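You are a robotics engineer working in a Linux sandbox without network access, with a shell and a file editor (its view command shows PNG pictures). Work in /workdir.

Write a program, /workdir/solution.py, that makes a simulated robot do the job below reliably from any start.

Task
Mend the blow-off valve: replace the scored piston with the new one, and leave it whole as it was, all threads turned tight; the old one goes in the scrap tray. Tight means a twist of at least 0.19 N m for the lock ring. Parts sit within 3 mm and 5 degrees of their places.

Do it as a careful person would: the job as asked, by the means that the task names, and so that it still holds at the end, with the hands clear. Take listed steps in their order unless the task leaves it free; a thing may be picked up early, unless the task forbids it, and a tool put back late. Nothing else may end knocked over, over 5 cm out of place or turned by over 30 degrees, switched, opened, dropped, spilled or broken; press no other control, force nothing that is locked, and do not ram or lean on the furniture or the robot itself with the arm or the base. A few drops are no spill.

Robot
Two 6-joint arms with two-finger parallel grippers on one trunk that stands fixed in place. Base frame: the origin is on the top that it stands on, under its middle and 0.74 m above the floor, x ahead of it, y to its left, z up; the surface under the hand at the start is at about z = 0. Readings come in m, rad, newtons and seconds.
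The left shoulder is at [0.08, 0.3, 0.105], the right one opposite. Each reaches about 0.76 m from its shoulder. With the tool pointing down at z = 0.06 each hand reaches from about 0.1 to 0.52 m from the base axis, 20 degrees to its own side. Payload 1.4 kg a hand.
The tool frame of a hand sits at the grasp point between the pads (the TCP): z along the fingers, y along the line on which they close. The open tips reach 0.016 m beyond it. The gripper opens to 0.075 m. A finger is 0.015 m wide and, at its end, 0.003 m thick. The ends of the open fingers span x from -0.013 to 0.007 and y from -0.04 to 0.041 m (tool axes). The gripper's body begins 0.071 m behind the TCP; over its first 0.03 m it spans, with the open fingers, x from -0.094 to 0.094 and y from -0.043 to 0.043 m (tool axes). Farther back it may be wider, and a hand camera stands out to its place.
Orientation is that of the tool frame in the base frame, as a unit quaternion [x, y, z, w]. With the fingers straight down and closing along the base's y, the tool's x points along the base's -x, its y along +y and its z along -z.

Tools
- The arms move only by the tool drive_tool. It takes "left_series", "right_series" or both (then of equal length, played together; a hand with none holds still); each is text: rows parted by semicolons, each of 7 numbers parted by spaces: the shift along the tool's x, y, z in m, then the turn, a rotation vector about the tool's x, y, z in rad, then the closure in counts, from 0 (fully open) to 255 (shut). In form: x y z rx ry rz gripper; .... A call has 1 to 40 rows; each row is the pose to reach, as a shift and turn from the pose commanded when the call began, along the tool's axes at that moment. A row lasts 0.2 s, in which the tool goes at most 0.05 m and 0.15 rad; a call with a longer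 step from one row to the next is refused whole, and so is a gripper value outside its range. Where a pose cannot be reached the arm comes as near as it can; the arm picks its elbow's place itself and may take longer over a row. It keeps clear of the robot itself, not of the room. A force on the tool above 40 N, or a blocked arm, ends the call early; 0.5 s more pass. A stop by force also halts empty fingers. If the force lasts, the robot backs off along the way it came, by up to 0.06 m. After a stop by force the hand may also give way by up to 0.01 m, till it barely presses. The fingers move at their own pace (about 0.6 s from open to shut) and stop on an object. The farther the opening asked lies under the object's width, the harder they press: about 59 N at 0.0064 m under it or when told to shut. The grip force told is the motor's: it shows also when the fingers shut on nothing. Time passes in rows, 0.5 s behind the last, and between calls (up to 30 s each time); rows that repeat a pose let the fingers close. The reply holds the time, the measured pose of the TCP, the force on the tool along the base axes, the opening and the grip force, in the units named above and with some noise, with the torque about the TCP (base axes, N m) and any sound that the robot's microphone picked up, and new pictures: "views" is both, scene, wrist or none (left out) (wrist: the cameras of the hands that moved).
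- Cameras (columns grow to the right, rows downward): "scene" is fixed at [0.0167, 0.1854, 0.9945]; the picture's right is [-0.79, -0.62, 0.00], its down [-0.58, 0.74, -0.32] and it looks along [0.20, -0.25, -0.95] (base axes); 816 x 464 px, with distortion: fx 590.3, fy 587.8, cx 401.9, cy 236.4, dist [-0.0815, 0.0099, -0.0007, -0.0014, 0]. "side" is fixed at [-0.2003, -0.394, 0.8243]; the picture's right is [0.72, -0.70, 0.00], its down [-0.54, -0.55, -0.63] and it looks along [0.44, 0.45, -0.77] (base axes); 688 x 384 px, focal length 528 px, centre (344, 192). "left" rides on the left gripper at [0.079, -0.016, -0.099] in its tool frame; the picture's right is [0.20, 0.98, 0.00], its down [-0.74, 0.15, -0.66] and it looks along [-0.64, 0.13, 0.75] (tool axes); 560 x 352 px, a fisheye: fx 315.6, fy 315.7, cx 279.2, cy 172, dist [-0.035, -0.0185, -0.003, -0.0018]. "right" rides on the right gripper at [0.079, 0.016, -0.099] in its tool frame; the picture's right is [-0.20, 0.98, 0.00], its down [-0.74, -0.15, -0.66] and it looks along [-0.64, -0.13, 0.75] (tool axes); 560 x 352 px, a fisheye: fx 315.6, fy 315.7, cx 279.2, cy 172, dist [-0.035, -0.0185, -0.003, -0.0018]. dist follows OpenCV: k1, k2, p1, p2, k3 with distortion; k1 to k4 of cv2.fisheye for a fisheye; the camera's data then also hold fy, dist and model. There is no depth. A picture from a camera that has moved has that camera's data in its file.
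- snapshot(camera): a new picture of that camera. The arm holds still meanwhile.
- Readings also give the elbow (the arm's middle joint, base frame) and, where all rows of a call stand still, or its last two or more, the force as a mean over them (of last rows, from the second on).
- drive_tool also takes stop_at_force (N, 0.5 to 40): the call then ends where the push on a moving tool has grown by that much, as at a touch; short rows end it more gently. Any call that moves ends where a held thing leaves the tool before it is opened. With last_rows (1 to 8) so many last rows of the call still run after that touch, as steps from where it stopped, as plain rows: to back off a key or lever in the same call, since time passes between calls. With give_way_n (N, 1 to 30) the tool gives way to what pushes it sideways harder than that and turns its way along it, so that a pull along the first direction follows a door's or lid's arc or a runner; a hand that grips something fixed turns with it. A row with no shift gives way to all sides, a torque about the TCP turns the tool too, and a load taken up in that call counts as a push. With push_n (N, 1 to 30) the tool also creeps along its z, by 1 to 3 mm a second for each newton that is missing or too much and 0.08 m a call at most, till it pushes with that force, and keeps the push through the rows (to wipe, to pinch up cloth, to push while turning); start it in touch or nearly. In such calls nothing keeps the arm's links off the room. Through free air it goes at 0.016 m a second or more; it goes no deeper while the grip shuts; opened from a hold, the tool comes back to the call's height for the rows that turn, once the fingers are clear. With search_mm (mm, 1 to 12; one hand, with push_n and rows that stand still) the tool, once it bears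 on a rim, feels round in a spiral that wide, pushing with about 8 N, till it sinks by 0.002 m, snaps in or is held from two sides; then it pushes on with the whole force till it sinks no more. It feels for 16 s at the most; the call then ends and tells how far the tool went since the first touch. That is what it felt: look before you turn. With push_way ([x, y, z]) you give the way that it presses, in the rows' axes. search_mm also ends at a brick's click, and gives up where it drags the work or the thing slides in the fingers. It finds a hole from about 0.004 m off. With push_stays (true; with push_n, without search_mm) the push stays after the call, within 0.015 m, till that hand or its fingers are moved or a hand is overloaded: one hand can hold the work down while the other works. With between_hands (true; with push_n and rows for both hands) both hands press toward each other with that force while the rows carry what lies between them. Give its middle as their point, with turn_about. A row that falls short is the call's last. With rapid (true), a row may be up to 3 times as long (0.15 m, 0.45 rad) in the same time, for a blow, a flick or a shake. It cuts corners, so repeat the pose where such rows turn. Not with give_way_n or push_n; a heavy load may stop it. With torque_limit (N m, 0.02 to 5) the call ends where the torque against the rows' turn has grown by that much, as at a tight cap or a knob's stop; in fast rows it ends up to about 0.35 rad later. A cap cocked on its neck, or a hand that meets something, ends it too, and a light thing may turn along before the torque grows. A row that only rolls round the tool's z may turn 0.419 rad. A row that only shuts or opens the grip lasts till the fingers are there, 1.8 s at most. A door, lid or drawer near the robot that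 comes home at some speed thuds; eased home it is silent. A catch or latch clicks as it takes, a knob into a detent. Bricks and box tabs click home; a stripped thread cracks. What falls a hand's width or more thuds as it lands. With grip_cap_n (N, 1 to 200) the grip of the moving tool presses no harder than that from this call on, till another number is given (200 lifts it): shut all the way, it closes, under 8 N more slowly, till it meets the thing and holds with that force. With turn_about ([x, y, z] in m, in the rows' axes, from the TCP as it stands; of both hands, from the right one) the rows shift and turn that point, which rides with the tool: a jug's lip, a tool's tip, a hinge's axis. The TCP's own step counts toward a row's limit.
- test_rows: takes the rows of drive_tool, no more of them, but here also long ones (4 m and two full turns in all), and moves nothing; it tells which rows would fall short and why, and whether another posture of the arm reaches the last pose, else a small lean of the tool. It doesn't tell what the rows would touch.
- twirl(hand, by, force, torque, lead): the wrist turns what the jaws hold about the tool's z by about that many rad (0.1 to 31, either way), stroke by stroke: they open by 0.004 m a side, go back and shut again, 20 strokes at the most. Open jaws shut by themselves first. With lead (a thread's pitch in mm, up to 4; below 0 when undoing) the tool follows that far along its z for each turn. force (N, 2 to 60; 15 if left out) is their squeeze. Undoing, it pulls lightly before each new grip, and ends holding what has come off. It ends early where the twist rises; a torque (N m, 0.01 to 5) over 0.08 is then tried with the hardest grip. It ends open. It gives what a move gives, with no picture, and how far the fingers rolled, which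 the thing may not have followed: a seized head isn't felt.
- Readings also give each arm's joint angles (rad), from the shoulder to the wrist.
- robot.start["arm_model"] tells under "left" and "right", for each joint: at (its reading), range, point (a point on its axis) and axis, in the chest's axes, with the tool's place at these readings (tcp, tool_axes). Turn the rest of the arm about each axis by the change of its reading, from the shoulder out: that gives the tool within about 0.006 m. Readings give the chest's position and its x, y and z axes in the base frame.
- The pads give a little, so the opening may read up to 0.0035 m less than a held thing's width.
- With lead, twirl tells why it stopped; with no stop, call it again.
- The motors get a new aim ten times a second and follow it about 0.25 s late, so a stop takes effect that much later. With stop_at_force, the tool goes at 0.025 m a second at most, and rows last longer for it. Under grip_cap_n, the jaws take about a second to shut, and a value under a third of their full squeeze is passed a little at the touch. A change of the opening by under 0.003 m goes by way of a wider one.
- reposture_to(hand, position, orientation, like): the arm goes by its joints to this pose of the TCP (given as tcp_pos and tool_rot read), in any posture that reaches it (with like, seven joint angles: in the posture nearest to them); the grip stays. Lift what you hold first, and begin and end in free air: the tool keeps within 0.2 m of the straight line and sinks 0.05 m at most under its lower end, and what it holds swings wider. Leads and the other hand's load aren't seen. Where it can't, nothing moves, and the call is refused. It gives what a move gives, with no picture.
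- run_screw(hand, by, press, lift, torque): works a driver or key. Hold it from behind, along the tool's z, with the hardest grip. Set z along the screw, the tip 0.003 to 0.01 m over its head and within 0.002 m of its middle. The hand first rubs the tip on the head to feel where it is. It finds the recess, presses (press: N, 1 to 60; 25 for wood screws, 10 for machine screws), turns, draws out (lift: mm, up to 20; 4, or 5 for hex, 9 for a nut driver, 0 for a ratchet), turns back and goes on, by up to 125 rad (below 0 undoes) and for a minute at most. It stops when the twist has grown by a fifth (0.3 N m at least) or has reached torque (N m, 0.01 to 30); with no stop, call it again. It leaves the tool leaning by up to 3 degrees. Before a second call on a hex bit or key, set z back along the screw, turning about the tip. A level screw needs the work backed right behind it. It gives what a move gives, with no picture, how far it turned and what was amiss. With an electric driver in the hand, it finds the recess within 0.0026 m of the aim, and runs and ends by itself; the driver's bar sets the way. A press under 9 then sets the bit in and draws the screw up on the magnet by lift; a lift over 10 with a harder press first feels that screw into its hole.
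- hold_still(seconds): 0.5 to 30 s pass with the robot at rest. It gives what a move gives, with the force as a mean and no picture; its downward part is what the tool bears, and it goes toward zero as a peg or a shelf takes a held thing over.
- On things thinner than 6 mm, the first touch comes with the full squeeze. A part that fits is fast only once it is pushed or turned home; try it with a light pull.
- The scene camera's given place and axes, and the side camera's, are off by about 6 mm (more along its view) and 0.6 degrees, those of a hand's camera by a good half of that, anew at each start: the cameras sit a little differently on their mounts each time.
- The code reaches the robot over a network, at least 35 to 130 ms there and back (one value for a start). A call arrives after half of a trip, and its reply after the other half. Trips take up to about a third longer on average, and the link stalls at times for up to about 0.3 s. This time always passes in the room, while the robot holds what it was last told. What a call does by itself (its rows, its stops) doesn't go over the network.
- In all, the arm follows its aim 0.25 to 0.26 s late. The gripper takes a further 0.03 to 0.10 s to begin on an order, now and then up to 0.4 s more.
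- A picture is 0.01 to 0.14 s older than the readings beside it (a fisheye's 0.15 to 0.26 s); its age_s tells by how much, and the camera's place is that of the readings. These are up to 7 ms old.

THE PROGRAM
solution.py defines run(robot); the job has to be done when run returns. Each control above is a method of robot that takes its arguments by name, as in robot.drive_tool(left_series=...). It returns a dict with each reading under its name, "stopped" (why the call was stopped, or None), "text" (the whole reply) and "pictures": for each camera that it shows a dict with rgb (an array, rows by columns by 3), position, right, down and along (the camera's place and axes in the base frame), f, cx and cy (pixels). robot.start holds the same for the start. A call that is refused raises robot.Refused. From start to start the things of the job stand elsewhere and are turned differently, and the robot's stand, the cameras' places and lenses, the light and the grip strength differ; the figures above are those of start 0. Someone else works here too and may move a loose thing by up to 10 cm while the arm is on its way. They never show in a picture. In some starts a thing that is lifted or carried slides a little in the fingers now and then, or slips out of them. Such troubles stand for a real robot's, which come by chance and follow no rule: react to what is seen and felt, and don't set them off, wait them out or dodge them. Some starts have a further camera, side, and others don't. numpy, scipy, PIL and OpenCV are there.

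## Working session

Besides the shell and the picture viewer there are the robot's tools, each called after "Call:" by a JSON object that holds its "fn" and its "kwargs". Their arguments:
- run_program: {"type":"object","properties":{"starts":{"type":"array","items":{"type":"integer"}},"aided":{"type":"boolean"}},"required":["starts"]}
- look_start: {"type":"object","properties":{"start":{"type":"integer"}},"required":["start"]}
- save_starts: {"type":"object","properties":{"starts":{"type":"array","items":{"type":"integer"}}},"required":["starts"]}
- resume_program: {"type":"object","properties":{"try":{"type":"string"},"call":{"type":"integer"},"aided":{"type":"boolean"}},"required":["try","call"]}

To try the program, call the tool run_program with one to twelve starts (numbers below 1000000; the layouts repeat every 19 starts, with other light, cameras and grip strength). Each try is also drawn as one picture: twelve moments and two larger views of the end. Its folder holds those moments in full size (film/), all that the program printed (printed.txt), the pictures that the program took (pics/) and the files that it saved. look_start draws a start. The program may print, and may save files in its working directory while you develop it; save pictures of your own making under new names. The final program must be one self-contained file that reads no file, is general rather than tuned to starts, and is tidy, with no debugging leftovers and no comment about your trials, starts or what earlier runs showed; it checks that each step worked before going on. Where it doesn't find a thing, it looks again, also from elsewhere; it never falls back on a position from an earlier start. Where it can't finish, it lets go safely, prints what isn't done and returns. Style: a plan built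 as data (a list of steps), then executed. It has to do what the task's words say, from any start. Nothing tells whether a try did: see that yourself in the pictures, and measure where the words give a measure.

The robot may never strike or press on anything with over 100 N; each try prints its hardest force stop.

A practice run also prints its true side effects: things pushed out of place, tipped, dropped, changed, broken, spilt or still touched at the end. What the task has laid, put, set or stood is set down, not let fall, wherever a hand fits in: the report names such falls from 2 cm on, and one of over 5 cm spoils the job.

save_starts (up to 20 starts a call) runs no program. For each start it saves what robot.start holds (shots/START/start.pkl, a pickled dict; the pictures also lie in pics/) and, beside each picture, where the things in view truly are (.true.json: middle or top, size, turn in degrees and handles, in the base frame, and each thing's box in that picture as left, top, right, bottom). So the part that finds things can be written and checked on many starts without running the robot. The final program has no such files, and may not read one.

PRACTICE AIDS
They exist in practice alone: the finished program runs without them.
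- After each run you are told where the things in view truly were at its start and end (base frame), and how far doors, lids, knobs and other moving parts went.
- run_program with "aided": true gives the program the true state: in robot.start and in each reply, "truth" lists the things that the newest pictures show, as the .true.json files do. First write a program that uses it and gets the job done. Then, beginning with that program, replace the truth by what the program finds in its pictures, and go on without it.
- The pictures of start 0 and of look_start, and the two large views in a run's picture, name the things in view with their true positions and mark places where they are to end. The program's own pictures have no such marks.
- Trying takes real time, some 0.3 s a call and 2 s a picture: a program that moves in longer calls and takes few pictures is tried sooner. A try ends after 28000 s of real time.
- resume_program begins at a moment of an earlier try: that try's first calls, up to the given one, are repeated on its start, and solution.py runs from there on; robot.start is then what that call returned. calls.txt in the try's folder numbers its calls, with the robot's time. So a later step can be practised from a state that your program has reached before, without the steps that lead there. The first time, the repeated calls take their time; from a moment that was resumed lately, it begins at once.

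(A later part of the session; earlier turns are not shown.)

```bash
cd /workdir; cat src/f_job.py
```

```text
# ---------------------------------------------------------------- the job

CRUISE = 0.155
SWING = 1.4                 # half a stroke on the lock ring
SQUEEZE = 35
PAD = 0.0085                # the middle of the pads lies this far beyond the grasp point
INSET = 0.0015              # a part is gripped this far toward the broad side of the fingers
RISING, TIGHT, AT_STOP = 0.22, 0.3, 0.55        # twist as read, with the joints' friction in it (N m)
BACK, FORTH = -0.72, 0.78   # the hand's utmost leans close to the table
LEANS = (0, -0.15, 0.3, 0.55, FORTH)
FAIR = 0.3

Stance = namedtuple("Stance", "score yaw lean")


def gripping(part, T, yaw, lean=0.0):
    """The hand's pose for gripping a part that rests at T: upright, on its side or upside down."""
    point, inset = [(carry(T, (part.grip - PAD) * UP) + PAD * UP, INSET + PAD * np.sin(lean)),
                    (part.foot(T) + max(0.02, part.girth / 2 + 0.006) * UP, 0.015 * np.sin(lean)),
                    (part.foot(T) + max(0.02, part.height) * UP, PAD * np.sin(lean))][posture(T)]
    return downward(point - inset * heading(yaw), yaw, lean)


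def straightened(T):
    """The hand come upright. From a forward lean it turns about its body, which draws the tips back."""
    yaw = yaw_of(T)
    return downward(T[:3, 3] - 0.12 * max(np.arcsin(T[:3, 2] @ heading(yaw)), 0) * heading(yaw), yaw)


def overlooking(point, yaw, lean):
    """The hand's pose for a first look at a part that is to be gripped so."""
    return straightened(downward(point - 0.015 * heading(yaw) + 0.11 * UP, yaw, lean))


def opening(width):
    return min(OPEN, width + 0.022)


def grips(hand, T, leans=(0,)):
    """The yaws and leans at which a hand may grip a part that rests at T."""
    yaws = top_way(T) + np.array([0, np.pi]) if tipped(T) else hand.bearing(T[:3, 3]) + np.linspace(-1.8, 1.8, 13)
    return [(yaw, lean) for lean in leans for yaw in yaws]


def righting_grips(hand, T):
    """The grips from which a fallen part can be given a quarter turn toward upright."""
    return [(top_way(T), BACK), (top_way(T) + np.pi, FORTH)] if quarters(T) == 1 else grips(hand, T, (BACK, FORTH))


class Job:
    def __init__(self, robot):
        self.link = Link(robot)
        self.hands = [Hand(self.link, name) for name in ("left", "right")]
        self.bench = Bench([hand.base for hand in self.hands])
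        self.hand = self.main = self.held = self.hold = self.gripped = None
        self.trained, self.spots, self.missing = set(), {}, []

    # ---- getting about

    def travel(self, target, but=()):
        """Up to the cruising height, round the arm's base by the clearest arc, and down to the target."""
        hand, height = self.hand, self.headroom

        def polar(T):
            bearing = hand.bearing(T[:3, 3])
            return np.array([hand.radius(T), bearing, wrap(yaw_of(T) - bearing)])

        def arc(limit):
            a, b = polar(straightened(hand.T)), polar(target)
            corners = [a, np.r_[np.clip(a[0], 0.17, limit), a[1:]], np.r_[np.clip(b[0], 0.17, limit), b[1:]], b]
            steps = [p + (q - p) * t for p, q in zip(corners, corners[1:])
                     for t in np.linspace(0, 1, 1 + int(np.ceil(abs((q - p) / [0.03, 0.1, 0.14]).max())))[1:]]
            return [downward(hand.base + r * heading(bearing) + height * UP, bearing + roll) for r, bearing, roll in [a, *steps]]

        path = max((arc(limit) for limit in (1, 0.32, 0.28, 0.24, 0.2)),
                   key=lambda path: min(self.bench.clearance(hand.hull(path, hand.width), but), 0.02))
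        hand.settle(*path, target, within=0.004)

    def rise(self, z):
        self.hand.follow([at_height(self.hand.T, z)], step=0.012)

    def park(self):
        hand = self.hand
        if hand is not None:
            self.travel(downward(hand.base + 0.24 * heading(1.2 * hand.side) + CRUISE * UP, 1.2 * hand.side))
            self.hand = None

    def switch(self, hand):
        if hand is not self.hand:
            self.park()
            self.hand = hand

    def use(self, hand):
        self.switch(hand)
        if hand.name not in self.trained:
            self.circle()

    def stance(self, hand, point, width, choices, poses, but, lift=0.03):
        """The best choice of yaw and lean for work over a point; `poses` gives the hand's lowest poses
        for a choice. Its score is 1 at most; below 0 it cannot be done."""
        bearing, best = hand.bearing(point), Stance(-99.0, 0.0, 0.0)
        least = min(abs(lean) for _, lean in choices)
        for cost, yaw, lean in sorted((0.1 * abs(wrap(yaw - bearing)) + 0.4 * np.sqrt(abs(lean) - least), yaw, lean)
                                      for yaw, lean in choices):
            if best.score < 1 - cost:
                low, high = poses(yaw, lean), overlooking(point, yaw, lean)
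                room = self.bench.clearance(hand.hull([*low, *(shifted(T, lift * UP) for T in low), high], opening(width)), but)
                slack = min(hand.slack(hand.joints_for(T)).min() for T in low)
                ease = min(1, room / 0.02, slack / 0.1)
                score = ease - cost * abs(ease)
                if score > best.score:
                    allowed = score < -1 or all(map(hand.reaches, [*low, high] if lean > 0.1 else low))
                    best = max(best, Stance(score if allowed else -1.0, yaw, lean))
        return best

    def stance_at(self, hand, part, T, choices=None, but=(), lift=0.03):
        """The best way for a hand to grip a part that rests at T."""
        return self.stance(hand, part.foot(T), part.span(T), choices or grips(hand, T),
                           lambda yaw, lean: [gripping(part, T, yaw, lean)], [part, *but], lift)

    def stance_at_valve(self, hand, part):
        return self.stance_at(hand, part, self.bench.on_valve(part), but=["valve"], lift=part.gates[0] - part.home)

    def stance_down(self, point, but=()):
        """The best way to set the held part down. If it is to lie, it must lie well for being stood up."""
        hand, part, tilt = self.hand, self.held, self.tilt

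        def poses(yaw, _):
            T, lean = part.resting(point, yaw, tilt), BACK if tilt > 0 else FORTH
            return [T @ inv(self.hold)] + [gripping(part, T, yaw, lean), overlooking(point, yaw, lean)] * (quarters(T) == 1)

        return self.stance(hand, point, hand.width, grips(hand, pose(point), [self.lean - tilt]), poses, but)

    def best_hand(self, part, point, but=()):
        """The hand that does best both at the valve and at a point, and how well."""
        scores = [min(self.stance_at_valve(hand, part).score, self.stance_at(hand, part, pose(point), but=but).score) for hand in self.hands]
        return max(zip(self.hands, scores), key=lambda pair: pair[1] + 0.2 * (pair[0] is self.hand))

    def free_spot(self, hands):
        """The place nearest the valve where the held part can be set down and these hands can get at it.
        A part that has to be set down again gets another place."""
        bench, part = self.bench, self.held
        grid = np.array([[x, y, 0] for x in np.arange(0.08, 0.45, 0.015) for y in np.arange(-0.55, 0.55, 0.015)])
        room = np.min([block.distance(grid) for block in bench.obstacles()], 0) - part.radius
        cost = norm(grid - bench.axis, axis=1) + 6 * np.maximum(0.065 - room, 0)
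        for hand in hands:
            cost += 4 * np.maximum(abs(norm(grid - hand.base, axis=1) - 0.265) - 0.075, 0)
        for spot in self.spots.setdefault(part, []):
            cost += 0.12 * (norm(grid - spot, axis=1) < 0.04)
        order = [i for i in np.argsort(cost) if room[i] > 0.02][:40]
        for least in 0.85, 0.5, 0.1:
            for i in order:
                if all(self.stance_at(h, part, pose(grid[i])).score > least for h in hands) and self.stance_down(grid[i]).score > least - 0.15:
                    self.spots[part].append(grid[i])
                    return grid[i]
        if len(hands) > 1:
            return self.free_spot([self.hand])
        raise Trouble(f"there is no room for the {part.name}")

    # ---- seeing

    def overview(self):
        view = self.bench.aligned(squared_up(self.link.picture("scene"), self.bench.bases))
        for hand in self.hands:
            view.hide(hand.hull([hand.T], hand.width))
        return view

    def views(self):
        """Pictures of the bench: from the fixed cameras, then again and from the hands as these go all round their reach."""
        self.park()
        yield self.overview()
        yield self.bench.aligned(self.link.picture("side")) if "side" in self.link.state["pictures"] else self.overview()
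        for hand in self.hands:
            self.switch(hand)
            for bearing, roll in (0.6, 0), (0, 0), (-0.6, 0), (-1.2, 0), (-1.0, -0.9), (-0.2, -1.5), (-0.8, 1.5):
                self.travel(downward(hand.base + 0.2 * heading(bearing * hand.side) + CRUISE * UP, (bearing + roll) * hand.side))
                yield self.overview()
                yield hand.look()

    def search(self, name, find, skip=0):
        for view in islice(self.views(), skip, None):
            found = find(view)
            if found is not None:
                return found
        raise Trouble(f"the {name} is nowhere to be seen")

    def locate(self, part):
        """Finds a part on the table."""
        bench = self.bench
        bench.loose.pop(part, None)
        misses = bench.strayed.setdefault(part, [])
        bench.loose[part] = self.search(part.name, lambda view: bench.seek(view, part), skip=len(misses[2:]))

    def circle(self):
        """Pictures of the valve from several sides. They also teach the hand where it truly is."""
        hand, point = self.hand, self.bench.axis
        bearing, mounted, views = hand.bearing(point), hand.name in self.trained, []
        hand.jaws(OPEN)
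        for back, roll, z in (0.08, 0, 0.155), (0.075, 0.9, 0.14), (0.075, -0.9, 0.14), (0.05, 0, 0.155):
            target = downward(point - back * heading(bearing + roll) + z * UP, bearing + roll)
            if views and self.bench.clearance(hand.hull([target], OPEN)) < 0.015:
                continue
            self.travel(target)
            mounted = mounted or hand.find_mount()
            views += filter(None, [self.look(must=False)])
        if not views:
            raise Mishap(f"the {hand.name} hand's camera does not find the valve")
        self.trained.add(hand.name)
        return views

    def look(self, must=True):
        """A hand's picture at the valve; it corrects the hand's pose and that of what it holds."""
        hand, bench = self.hand, self.bench
        for _ in range(2):
            view = hand.look()
            others = bench.bodies()
            if self.held:
                self.check_hold(view)
                others.append((self.held.shape, hand.T @ self.hold))
            T, support = find_nearby(view, bench.shape, bench.valve, others, () if hand.name in self.trained else (0.04, 0.08))
            if support > 0.5:
                hand.fix(bench.valve @ inv(T) @ hand.T)
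                return view.placed(hand.T @ hand.mount)
        if must:
            raise Mishap("the valve is not where it should be")
        return None

    def check_hold(self, view):
        """The first picture of a grip tells how far ahead the part sits, later ones whether it has slid."""
        view = view.placed(self.hand.mount)
        others = [(shape, inv(self.hand.T) @ T) for shape, T in [(BODY, self.bench.valve), *self.bench.bodies()]]
        if self.gripped is None:
            T, support, _ = fit_shape(view, self.held.shape, self.hold, [0.003, 0.001, 0.001, 0.01, 0.02, 1e-3], others)
            self.gripped = self.hold = T if support > 0.65 else self.hold
            return
        T, support = find_hold(view, self.held, self.gripped, others)
        if support > 0.5 and norm(gap(T, self.gripped)[:3]) > 0.004:
            self.gripped = self.hold = T
        elif support > 0.65:
            self.hold = T

    @property
    def lean(self):
        """How far the fingers lean against what they hold."""
        return np.arctan2(-self.hold[0, 2], -self.hold[2, 2])

    @property
    def tilt(self):
        """The tilt at which the held part is set down: as nearly upright as the hand can lean."""
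        left = np.sign(self.lean) * ((abs(self.lean) + 0.5) // (np.pi / 2)) * np.pi / 2
        return self.lean - np.clip(self.lean - left, BACK, FORTH)

    @property
    def headroom(self):
        """The height at which the upright hand, with what it holds, passes over the valve."""
        return max(CRUISE, self.bench.top + 0.012 + (self.hold[2, 3] + self.held.depth(self.lean) if self.held else 2 * PAD))

    @property
    def slid(self):
        return self.hold[2, 3] - self.held.grip > 0.005 or abs(self.lean) > 5 * DEG

    def lift_of(self, part, view):
        """How far above its place on the valve a part is seen to sit; None if it does not sit there."""
        bench = self.bench
        others = [(BODY, bench.valve), *bench.bodies(but=part)]
        T, support, _ = max((fit_shape(view, part.shape, bench.on_valve(part, lift), [0.001, 0.001, 0.003, 0.03, 0.03, 1e-3], others)
                             for lift in (0, 0.004)), key=lambda fit: fit[1])
        seen = support > 0.55 and coloured(view, tints(view)[part.tint], part, T)[0] > part.fill / 2
        return T[2, 3] - part.home if seen and bench.sits(part, T) else None

    def check_tray(self, view):
        """The scored piston, held or not, must be over the middle of the tray."""
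        hand, bench = self.hand, self.bench
        T = hand.T @ self.hold if self.held else bench.loose[OLD_PISTON]
        tray, support, _ = fit_shape(view, TRAY, bench.tray, [0.01, 0.01, 0.003, 0.01, 0.01, 0.05], [(PISTON, T)], reach=30)
        if support < 0.55 or norm(tray[:2, 3] - OLD_PISTON.foot(T)[:2]) > 0.025:
            bench.tray = at_height(tray, 0) if support > 0.55 else self.search("scrap tray", find_tray)
            self.switch(hand)
            raise Mishap("the scrap tray is not where it should be")

    def line_up(self, target, within):
        """Brings the hand to a pose at the valve, by sight. `target` gives the pose after each look."""
        for _ in range(3):
            self.hand.settle(target(), within=1.5 * within, step=0.012)
            self.look()
            miss = gap(target(), self.hand.T)
            if norm(miss[:2]) < within and abs(miss[2]) < 2 * within:
                break

    # ---- gripping and letting go

    def grip(self, part, T):
        """Shuts the fingers on a part that rests at T."""
        hand = self.hand
        hand.jaws(0, grip_cap_n=SQUEEZE)
        if not -0.004 < hand.width - part.span(T) < 0.002:
            raise Mishap(f"the fingers did not close on the {part.name}")
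        self.held, self.hold, self.gripped = part, inv(hand.T) @ T, None
        self.hold = pose(self.hold[:3, 3] * [1, 0, 1], turn([0, self.lean, 0]) @ UPRIGHT)
< truncated lines 300-339 >
...      target = gripping(part, T, stance.yaw + wrap(top_way(T) - top_way(planned)) * (quarters(T) == 1), stance.lean)
            miss, hover = gap(target, hand.T), part.top(T) + 0.025
            if norm(miss[:3]) < 0.002:
                break
            if norm(miss[:2]) > 0.005:
                self.rise(max(hand.T[2, 3], hover))
                target = at_height(target, hover)
            hand.settle(target, step=0.012)
        self.grip(part, part.settled(T))
        del bench.loose[part]
        self.check_hold(hand.look())
        self.rise(hand.T[2, 3] + 0.025)
        return True

    def set_down(self, point, in_tray=False):
        hand, part, bench = self.hand, self.held, self.bench
        but = ["tray"] * in_tray
        _, yaw, lean = self.stance_down(point, but)

        def above(z):
            return self.placing(point + z * UP, yaw, self.tilt)

        self.travel(above(0.04), but)
        view = hand.look()
        self.check_hold(view)
        if in_tray:
            self.check_tray(view)
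        hand.follow([above(0.006)], step=0.008)
        if self.touch_down(above(0)) > 0.008:
            self.check_hold(hand.look())
            if self.touch_down(above(0)) > 0.008:
                raise Mishap(f"something is in the way of the {part.name}")
        self.ease(above(0))
        T = bench.loose[part] = part.settled(hand.T @ self.hold)
        self.release()
        hand.follow([at_height(hand.T, part.top(T) + 0.03), overlooking(point, yaw, lean)], step=0.012)
        view = hand.look()
        if not quarters(bench.spot(view, part, T)):
            bench.strayed.pop(part, None)
        if in_tray:
            self.check_tray(view)

    # ---- at the valve

    def take_off(self, part, hand):
        self.use(hand)
        bench = self.bench
        yaw = hand.bearing(bench.axis) - SWING if part is RING else self.stance_at_valve(hand, part).yaw
        self.travel(gripping(part, pose(bench.axis + (part.gates[0] + 0.005) * UP), yaw), ["valve"])
        hand.jaws(opening(part.width))
        view = self.look()
        if part is RING:
            self.unscrew(part, self.ring_lift(view))
        else:
            self.line_up(lambda: gripping(part, bench.on_valve(part), yaw), 0.0012)
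            self.grip(part, bench.on_valve(part))
        bench.stack.remove(part)
        self.look()
        yaw = yaw_of(hand.T)
        hand.follow([self.placing(bench.axis + (part.gates[0] + 0.008) * UP, yaw)], step=0.005)
        self.look()
        if self.slid:
            self.lower_in(part, yaw)
            raise Mishap(f"the {part.name} slid in the fingers")

    def take_lodged(self, part, T):
        """Takes up a part that has come to rest askew on the valve, with the broad side of the fingers clear of it."""
        bench = self.bench
        bench.loose[part] = T
        choices = [(top_way(T), 0), (top_way(T) + np.pi, min(tilt_of(T), 0.5))] if tipped(T) else None
        stances = {hand: self.stance_at(hand, part, T, choices, ["valve"]) for hand in self.hands}
        hand = max(self.hands, key=lambda hand: stances[hand].score + 0.3 * (hand is self.hand))
        self.use(hand)
        target = gripping(part, T, stances[hand].yaw, stances[hand].lean)
        above = at_height(target, bench.top + 0.025)
        self.travel(above, ["valve"])
        hand.jaws(opening(part.span(T)))
        self.line_up(lambda: above, 0.003)
        self.line_up(lambda: target, 0.0015)
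        self.grip(part, T)
        del bench.loose[part]
        self.look()
        hand.follow([shifted(hand.T, 0.025 * (UP if quarters(T) else T[:3, 2]))], step=0.005)

    def lower_in(self, part, yaw):
        """Lowers the held part into its place, feeling round for it if need be, and lets go."""
        hand, bench = self.hand, self.bench
        for z in part.gates:
            if z < (hand.T @ self.hold)[2, 3] + 0.004:
                self.line_up(lambda: self.placing(bench.axis + z * UP, yaw), 0.0008)
        for radius in 0, 0.002, 0.004:
            seated = self.placing(bench.axis + (part.home + part.rest) * UP, yaw)
            if radius:
                hand.follow([shifted(at_height(seated, hand.T[2, 3] - 0.005), radius * heading(a)) for a in np.arange(17) * np.pi / 8])
            self.touch_down(seated)
            self.look()
            if (hand.T @ self.hold)[2, 3] < part.home + part.rest + 0.0022:
                break
        else:
            raise Mishap(f"the {part.name} does not go into its place")
        self.ease(seated)
        self.release()
        bench.stack.append(part)
        self.rise(part.home + part.height + 0.03)
        if self.lift_of(part, self.look()) is None:
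            raise Mishap(f"the {part.name} does not sit in its place")

    def ring_lift(self, view):
        return np.clip(self.lift_of(RING, view) or 0, 0, RING.rest)

    def on_ring(self, roll, lift):
        return gripping(RING, self.bench.on_valve(RING, lift), self.hand.bearing(self.bench.axis) + roll)

    def regrip_ring(self, roll, lift):
        """Swings the open hand round to a roll and grips the ring."""
        now = wrap(yaw_of(self.hand.T) - self.hand.bearing(self.bench.axis))
        if abs(now - roll) > 0.5:
            self.hand.follow([self.on_ring(r, lift + 0.002) for r in np.linspace(now, roll, 22)])
        self.line_up(lambda: self.on_ring(roll, lift), 0.0012)
        self.grip(RING, self.bench.on_valve(RING, lift))

    def unscrew(self, ring, lift):
        """Turns the ring stroke by stroke, till it comes along with a light pull."""
        hand, gain = self.hand, PITCH * SWING / np.pi
        for _ in range(16):
            self.regrip_ring(-SWING, lift)
            hand.follow([self.on_ring(SWING * (2 * t - 1), lift + gain * t) for t in np.linspace(0, 1, 22)[1:]])
            lift = min(lift + gain, ring.rest)
            low = hand.T[2, 3]
            hand.follow([self.on_ring(SWING, lift + 0.016)], step=0.004)
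            if hand.T[2, 3] - low > 0.005:
                return
            hand.follow([self.on_ring(SWING, lift)], step=0.008)
            self.release()
        raise Trouble("the lock ring does not come off")

    def tighten(self, ring, lift):
        """Turns the ring down in short steps, and shorter ones once the twist rises, till it is at its stop.
        Returns the last twist."""
        hand, twists = self.hand, [0.0]
        for _ in range(16):
            self.regrip_ring(SWING, lift)
            roll, floor = SWING, hand.T[2, 3] - ring.home - ring.grip - 0.003
            while roll > 0.01 - SWING:
                steps = np.array([0.07] if max(twists[-2:]) > RISING else [0.14, 0.28])
                hand.follow([self.on_ring(r, floor) for r in roll - steps])
                roll -= steps[-1]
                twists.append(hand.reading("ft_torque")[2])
                if twists[-1] > AT_STOP and twists[-2] > RISING or min(twists[-8:]) > TIGHT:
                    self.release()
                    return twists[-1]
            lift = max(0, lift - PITCH * SWING / np.pi)
            self.release()
        raise Mishap("the lock ring does not come tight")

    # ---- the steps of the plan

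    def survey(self, new_part):
        """Takes both arms out of the way and finds the valve, the tray, the leaflet and the new part."""
        bench = self.bench
        for hand in self.hands:
            self.hand, T = hand, hand.T
            hand.follow([shifted(T, (0.22 - hand.radius(T)) * heading(hand.bearing(T[:3, 3])) + 0.02 * UP)])
            self.park()
        bench.valve = self.search("valve", find_valve)
        bench.leaflet = next(filter(None, map(find_leaflet, islice(self.views(), 2))), None)
        bench.tray = self.search("scrap tray", find_tray)
        self.main = min(self.hands, key=lambda hand: norm(hand.base - bench.axis))
        self.locate(new_part)

    def lay_aside(self, part):
        if part in self.bench.stack:
            self.take_off(part, self.main)
        elif part in self.bench.strayed:
            self.fetch(part, self.main)
        if self.held:
            self.set_down(self.free_spot([self.main]))

    def scrap(self, part):
        if self.bench.in_tray(part):
            return
        point = self.bench.tray[:3, 3] + TRAY_FLOOR * UP
        hand, score = self.best_hand(part, point, ["tray"])
        if part in self.bench.stack and score > FAIR:
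            self.take_off(part, hand)
        else:
            if part in self.bench.stack:
                self.lay_aside(part)
            self.fetch(part, max(self.hands, key=lambda hand: self.stance_at(hand, part, pose(point), but=["tray"]).score))
        self.set_down(point, in_tray=True)

    def fetch(self, part, hand):
        """Picks a part up with this hand, fingers upright. If it has fallen over or stands badly
        for that, it is first turned or moved, by whichever hand gets at it best."""

        def best(options):
            scored = [(self.stance_at(h, part, T, choices).score, h, choices) for h, choices in options]
            return max(scored, key=lambda option: option[0] * (1.3 if option[1] is hand else 1))

        for patience in range(8, 0, -1):
            T = self.bench.loose[part]
            score, mover, choices = best([(h, righting_grips(h, T)) for h in self.hands] if quarters(T) else [(hand, grips(hand, T))])
            if score < FAIR and patience > 3:
                other = best([(h, grips(h, T, LEANS)) for h in self.hands])
                if other[0] > 1.5 * score:
                    score, mover, choices = other
            if self.pick_up(part, mover, choices):
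                if mover is hand and abs(self.lean) < 0.1:
                    return
                self.set_down(self.free_spot({mover, hand}))
        raise Mishap(f"the {part.name} will not stand where it can be picked up")

    def put_on(self, part):
        bench = self.bench
        if part not in bench.stack:
            hand, score = self.best_hand(part, part.foot(bench.loose[part]))
            self.fetch(part, hand if score > FAIR else self.main)
            yaw = self.stance_at_valve(self.hand, part).yaw
            self.travel(self.placing(bench.axis + (part.gates[0] + 0.012) * UP, yaw), ["valve"])
            self.look()
            if self.slid:
                raise Mishap(f"the {part.name} slid in the fingers")
            self.lower_in(part, yaw)

    def screw_on(self, ring):
        self.put_on(ring)
        self.use(self.main)
        self.travel(self.on_ring(SWING, 0.075), ["valve"])
        self.hand.jaws(OPEN)
        twist = self.tighten(ring, self.ring_lift(self.look()))
        self.rise(CRUISE)
        lift = self.lift_of(ring, self.look())
        if lift is None or lift > 0.002:
            self.lay_aside(ring)
            raise Mishap("the lock ring was not home")
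        print(f"The lock ring is home, at a twist of {twist:.2f} N m as read.")

    def withdraw(self, _):
        self.park()

    # ---- after a mishap

    def free_hand(self):
        """Stands what the hand carries on a free spot, or else just opens it. Tells if it stood something."""
        hand = self.hand
        if self.held and self.held not in self.bench.stack and not hand.empty:
            self.rise(max(hand.T[2, 3], self.headroom))
            self.set_down(self.free_spot([hand]))
            return True
        if hand is not None and hand.closure == 255:
            self.held = None
            hand.jaws(max(hand.width + 0.015, 0.035))
        return False

    def check_valve(self, part):
        """Tells whether a part was on the valve. Unless it sits in its place, it is stood on the table."""
        bench = self.bench
        bench.stack = [other for other in bench.stack if other is not part]
        bench.loose.pop(part, None)
        home, centre, others = bench.on_valve(part), bench.axis + bench.top * UP, [(BODY, bench.valve), *bench.bodies()]
        bench.loose[part] = pose(centre)        # for all that is known, it stands this high
        self.use(self.main)
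        yaw = self.stance_at_valve(self.hand, part).yaw
        self.travel(downward(bench.axis - 0.015 * heading(yaw) + self.headroom * UP, yaw), ["valve"])
        T = home if self.lift_of(part, self.look()) is not None else find_lodged(self.circle(), part, home, centre, others)
        del bench.loose[part]
        if T is not None and bench.sits(part, T):
            bench.stack.append(part)
        elif T is not None:
            bench.strayed.setdefault(part, [])
            self.take_lodged(part, T)
            self.free_hand()
        return T is not None

    def recover(self, part):
        """Gets the part standing or finds it. If it fell, it may have knocked the tray, the seat or the spring."""
        bench = self.bench
        if self.main is not None and not self.free_hand() and part not in self.missing:
            self.missing.append(part)
        while self.missing:
            part = self.missing[0]
            fell = part not in bench.loose or aloft(bench.loose[part]) or len(bench.strayed.get(part, [])) > 1
            if not (fell and self.check_valve(part)):
                self.locate(part)
                tray = find_tray(next(self.views()))
                bench.tray = bench.tray if tray is None else tray
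            knocked = [other for other in bench.stack[-1:] if fell and other in (SEAT, SPRING) and other is not part]
            self.missing = self.missing[1:] + knocked


PLAN = [
    ("survey", NEW_PISTON),
    ("lay_aside", RING),
    ("lay_aside", DOME),
    ("lay_aside", SEAT),
    ("lay_aside", SPRING),
    ("scrap", OLD_PISTON),
    ("put_on", NEW_PISTON),
    ("put_on", SPRING),
    ("put_on", SEAT),
    ("put_on", DOME),
    ("screw_on", RING),
    ("withdraw", RING),
]
ATTEMPTS = 8


def carry_out(job, action, part):
    """Does a step. After a mishap it first puts back on the valve what has been knocked off."""
    for attempt in range(ATTEMPTS):
        try:
            if attempt:
                job.recover(part)
                for step in PLAN[:PLAN.index((action, part))]:
                    if step[0] == "put_on" and step[1] not in job.bench.stack:
                        carry_out(job, *step)
            return getattr(job, action)(part)
        except Mishap as mishap:
            print(f"{action} ({part.name}): {mishap}")
    raise Trouble(f"{ATTEMPTS} attempts failed")


def run(robot):
    job = Job(robot)
    for index, step in enumerate(PLAN):
        try:
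            carry_out(job, *step)
        except Exception as trouble:
            print(f"Giving up: {trouble}. Not done:", ", ".join(f"{action} ({part.name})" for action, part in PLAN[index:]))
            for tidy in job.free_hand, job.free_hand, job.park:
                try:
                    tidy()
                except Exception as trouble:
                    print(f"While letting go: {trouble}")
            return
    print("The valve is whole again with the new piston; the scored one is in the scrap tray.")
```

```bash
cd /workdir; sed -n 296,342p src/f_job.py; cat src/dev.py; sh mk.sh exp18.py; python3 und.py solution.py
```

```text
        if not -0.004 < hand.width - part.span(T) < 0.002:
            raise Mishap(f"the fingers did not close on the {part.name}")
        self.held, self.hold, self.gripped = part, inv(hand.T) @ T, None
        self.hold = pose(self.hold[:3, 3] * [1, 0, 1], turn([0, self.lean, 0]) @ UPRIGHT)

    def release(self):
        self.held = None
        self.hand.jaws(opening(self.hand.width))

    def placing(self, point, yaw, tilt=0.0):
        """The hand's pose that puts the held part on a point."""
        return self.held.resting(point, yaw, tilt) @ inv(self.hold)

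    def touch_down(self, target):
        """Lowers the hand to the target, or as far as it takes for what it holds to bear on something.
        The soft arm presses by a few newtons only. Returns how far above the target the hand has stopped."""
        hand, floor = self.hand, target[2, 3] - 0.005
        for _ in range(14):
            z = hand.T[2, 3]
            goal = max(z - 0.011, min(floor, z - 0.005))
            hand.follow([at_height(target, goal)], step=0.004, jiggle=True)
            if hand.T[2, 3] > goal + 0.003 and z - hand.T[2, 3] < (0.001 if hand.T[2, 3] > target[2, 3] + 0.002 else 1):
                break
        return hand.T[2, 3] - target[2, 3]

    def ease(self, target):
        """Takes the push off, so that the hand stays where it is when it lets go."""
        self.hand.follow([at_height(target, self.hand.T[2, 3] - 0.002)])

    # ---- at the table

    def pick_up(self, part, hand, choices):
        """Tells whether it did: it leaves a part that turns out to rest otherwise than was thought."""
        self.use(hand)
        bench = self.bench
        planned = T = bench.loose[part]
        stance = self.stance_at(hand, part, T, choices)
        self.travel(overlooking(part.foot(T), stance.yaw, stance.lean))
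        hand.jaws(opening(part.span(T)))
        for look in range(6):
            T = bench.spot(hand.look(), part, T, close=look > 0)
            if T[:3, 2] @ planned[:3, 2] < 0.96:
                return False
            target = gripping(part, T, stance.yaw + wrap(top_way(T) - top_way(planned)) * (quarters(T) == 1), stance.lean)
            miss, hover = gap(target, hand.T), part.top(T) + 0.025
            if norm(miss[:3]) < 0.002:
                break
import pickle as _pk, sys as _sys, os as _os, time as _time, traceback as _tb, types as _types
np.set_printoptions(precision=1,suppress=True,linewidth=250)
_out=open('out.txt','w',buffering=1)
_J=[None];_t0=_time.time()
_print=print
def say(*a): _print(*a,file=_out)
def print(*a): (_print(*a) if not str(a[0]).startswith(("lay_","put_","scrap ","screw_")) else None);say('!!',*a)
_NAMES={'lock ring':'lock ring','dome':'valve dome','spring seat':'spring seat','spring':'piston spring','scored piston':'scored piston','new piston':'new piston'}
class Rec:
    "logs every call"
    def __init__(s,robot): s._r=robot; s.start=robot.start; s.Refused=robot.Refused; s.n=0; s.f=open('log.pkl','wb'); _pk.dump({k:v for k,v in robot.start.items() if k!='pictures'},s.f)
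    def __getattr__(s,name):
        def f(**kw):
            s.n+=1
            r=getattr(s._r,name)(**kw); _pk.dump((s.n,name,kw,{k:v for k,v in r.items() if k!='pictures'},{c:{k:v for k,v in p.items() if k!='rgb'} for c,p in r.get('pictures',{}).items()}),s.f); s.f.flush()
            if r.get('stopped'): say('   #',s.n,name,'STOP',r['stopped'][:110 if 'as much as was asked' not in r['stopped'] else 60])
            x=[l for l in r['text'].split('\n') if not l.startswith(('left','right','chest','time_s','taken','stopped')) or 'out of reach' in l]
            if x and name!='test_rows': say('   #',s.n,name,'TEXT',x)
            return r
        return f
def _v0():
    b=_J[0].bench
    return np.zeros(3) if b.valve is None else b.valve[:3,3]
def show(h,tag=''):
    T=h.T;p=T[:3,3]-_v0();j=_J[0]
    say('#%d'%h.link.robot.n,tag,'t%.0f'%h.link.state['time_s'],h.name[0],p*1000,'tilt',T[:2,2]/DEG,'roll %.0f'%(wrap(yaw_of(T)-h.bearing(T[:3,3]))/DEG),'F',h.reading('wrist_force'),'Tz',h.reading('ft_torque')[2],'w %.1f'%(h.width*1000),h.reading('finger_force'),*(('part',((T@j.hold)[:3,3]-_v0())*1e3) if j.held else ()))
def _reg(): _sys.modules.setdefault(__name__,_types.ModuleType(__name__)).__dict__.update({k:v for k,v in globals().items() if isinstance(v,type)})
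_PARTS={k:v for k,v in globals().items() if isinstance(v,Part)}
class _P(_pk.Pickler):
    def persistent_id(s,o): return next((k for k,v in _PARTS.items() if v is o),None)
class _U(_pk.Unpickler):
    def persistent_load(s,k): return _PARTS[k]
def keep(job,step,tag=''):
    link=job.link;r=link.robot;link.robot=None;st=link.state;link.state={k:(v if k!='pictures' else dict.fromkeys(v)) for k,v in st.items()}
    _reg();_P(open('state_%d.pkl'%r.n,'wb')).dump((job,step));link.robot=r;link.state=st;say('kept',r.n,tag)
def restore(robot,run,n):
    _reg();job,step=_U(open(f'/workdir/runs/{run}/state_{n}.pkl','rb')).load();job.link.robot=Rec(robot);job.link.robot.n=n;_J[0]=job
    for h in job.hands:
        if not hasattr(h,'sag'): h.sag=np.zeros(6);h.chain.low[2]=BENT_ELBOW
    if not hasattr(job.bench,'strayed'): job.bench.strayed={}
    if not hasattr(job,'spots'): job.spots={}
    return job,step
def truth(L,name=None):
    d={t['name']:t for t in L.state.get('truth',[]) if 'centre' in t and not any(n in t['name'] for n in ('leaf','tub','aero'))}
    return d.get(_NAMES.get(name,name)) if name else d
def tr(L,*names):
    say('      truth',' | '.join('%s %s y%.0f t%.0f'%(k,(np.array(t['centre'])*1e3).round().astype(int),t['yaw'],t['tilt']) for k,t in truth(L).items() if not names or k in [_NAMES.get(n,n) for n in names]))
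def dump_view(view,link,tag,**more):
    d=dict(view.__dict__);d.pop('image');d.update(more);d['truth']=truth(link);_os.makedirs('views',exist_ok=True);_pk.dump(d,open('views/%04d_%s.pkl'%(link.robot.n,tag),'wb'))
K6=np.array([1e3,1e3,1e3,57.3,57.3,57.3])
def _wrap(owner,name,after=None,before=None):
    f=getattr(owner,name) if owner else globals()[name]
    def g(*a,**k):
        if before: before(*a,**k)
        r=f(*a,**k)
        if after: after(r,*a,**k)
        return r
    if owner: setattr(owner,name,g)
    else: globals()[name]=g
_last={}
def _fit(r,view,shape,expected,*a,**k):
    _last['fit']=r
    if not _last.get("quiet") and (view.fisheye or shape is not WHOLE) and not (len(a) and len(a[0]) and abs(a[0][4]-0.1)<1e-9 and a[0][0]==0.003):
        nm='valve' if shape is BODY or shape is WHOLE else next((p.name for p in _PARTS.values() if p.shape is shape),'?')
        say('      fit',nm,'%.2f'%r[1],gap(r[0],expected)*K6,'at',r[0][:3,3]*1e3 if nm!='valve' else '')
_wrap(None,'fit_shape',_fit)
_wrap(None,'coloured',lambda r,v,m,p,*a,**k:_last.get('quiet') or say('      colour',p.name,'%.2f %.2f'%r))
_wrap(None,'fit_resting',lambda r,v,p,*a,**k:_last.get('quiet') and r[1]>0.55 and say('         try %.2f merit %.0f tilt %.0f way %.0f'%(r[1],r[2],tilt_of(r[0])/DEG,top_way(r[0])/DEG)))
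_wrap(None,'find_part',lambda *a,**k:_last.update(quiet=0),lambda *a,**k:_last.update(quiet=1))
for _n in 'find_part','find_again': _wrap(None,_n,lambda r,v,p,*a,**k:(say('      found',p.name,None if r is None else (p.foot(r)*1e3,'tilt %.0f way %.0f'%(tilt_of(r)/DEG,top_way(r)/DEG))),tr(_J[0].link,p.name)))
_wrap(Job,'lift_of',lambda r,j,p,v:(say('      lift_of',p.name,r),tr(j.link,p.name)))
_wrap(Job,'check_hold',lambda r,j,v:say('      hold',j.hold[:3,3]*1e3,'lean %.1f'%(j.lean/DEG)))
def _look(r,h):
    j=_J[0];dump_view(r,h.link,h.name[0]+'_'+(j.held.name.replace(' ','') if j.held else ''),mount=h.mount,V=j.bench.valve,hold=j.hold if j.held else None,held=j.held.name if j.held else None,stack=[p.name for p in j.bench.stack],width=h.width,loose={p.name:T for p,T in j.bench.loose.items()})
    if j.held: tr(h.link,j.held.name)
_wrap(Hand,'look',_look)
_wrap(Link,'picture',lambda r,L,camera:dump_view(r,L,camera) if camera in('scene','side') else None)
_wrap(Hand,'rows',lambda r,h,poses,**k:show(h,'%d%s'%(len(poses),' '+str(k) if k else '')))
_wrap(Hand,'find_mount',lambda r,h:say('mount',r,h.mount[:3,3]*1e3))
_wrap(Job,'stance',lambda r,j,h,pt,*a,**k:say('      stance',h.name[0],pt*1e3,'r %.0f score %.2f roll %.1f lean %.2f'%(norm(pt[:2]-h.base[:2])*1e3,r.score,wrap(r.yaw-h.bearing(pt)),r.lean)))
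for _n in ('circle','check_valve','take_off','lower_in','set_down','pick_up','park','touch_down','release','grip','recover','locate','tighten','free_hand'):
    if hasattr(Job,_n): _wrap(Job,_n,before=lambda j,*a,_n=_n,**k:say('--',_n,*[x.name for x in a if isinstance(x,(Part,Hand))]))
def play(job,first=0,last=99):
    for i,(name,*args) in list(enumerate(PLAN))[first:last]:
        keep(job,i);say('==',i,name,*[a.name for a in args],'real %.0f cpu %.0f'%(_time.time()-_t0,_time.process_time()))
        carry_out(job,name,*args)
    keep(job,min(last,len(PLAN)));say('== end real %.0f cpu %.0f'%(_time.time()-_t0,_time.process_time()))
def fresh(robot):
    _J[0]=Job(Rec(robot));return _J[0]
def guarded(f):
    def run(robot):
        try: f(robot)
        except Exception: say(_tb.format_exc());print(_tb.format_exc()[-100:])
    return run
set()
```

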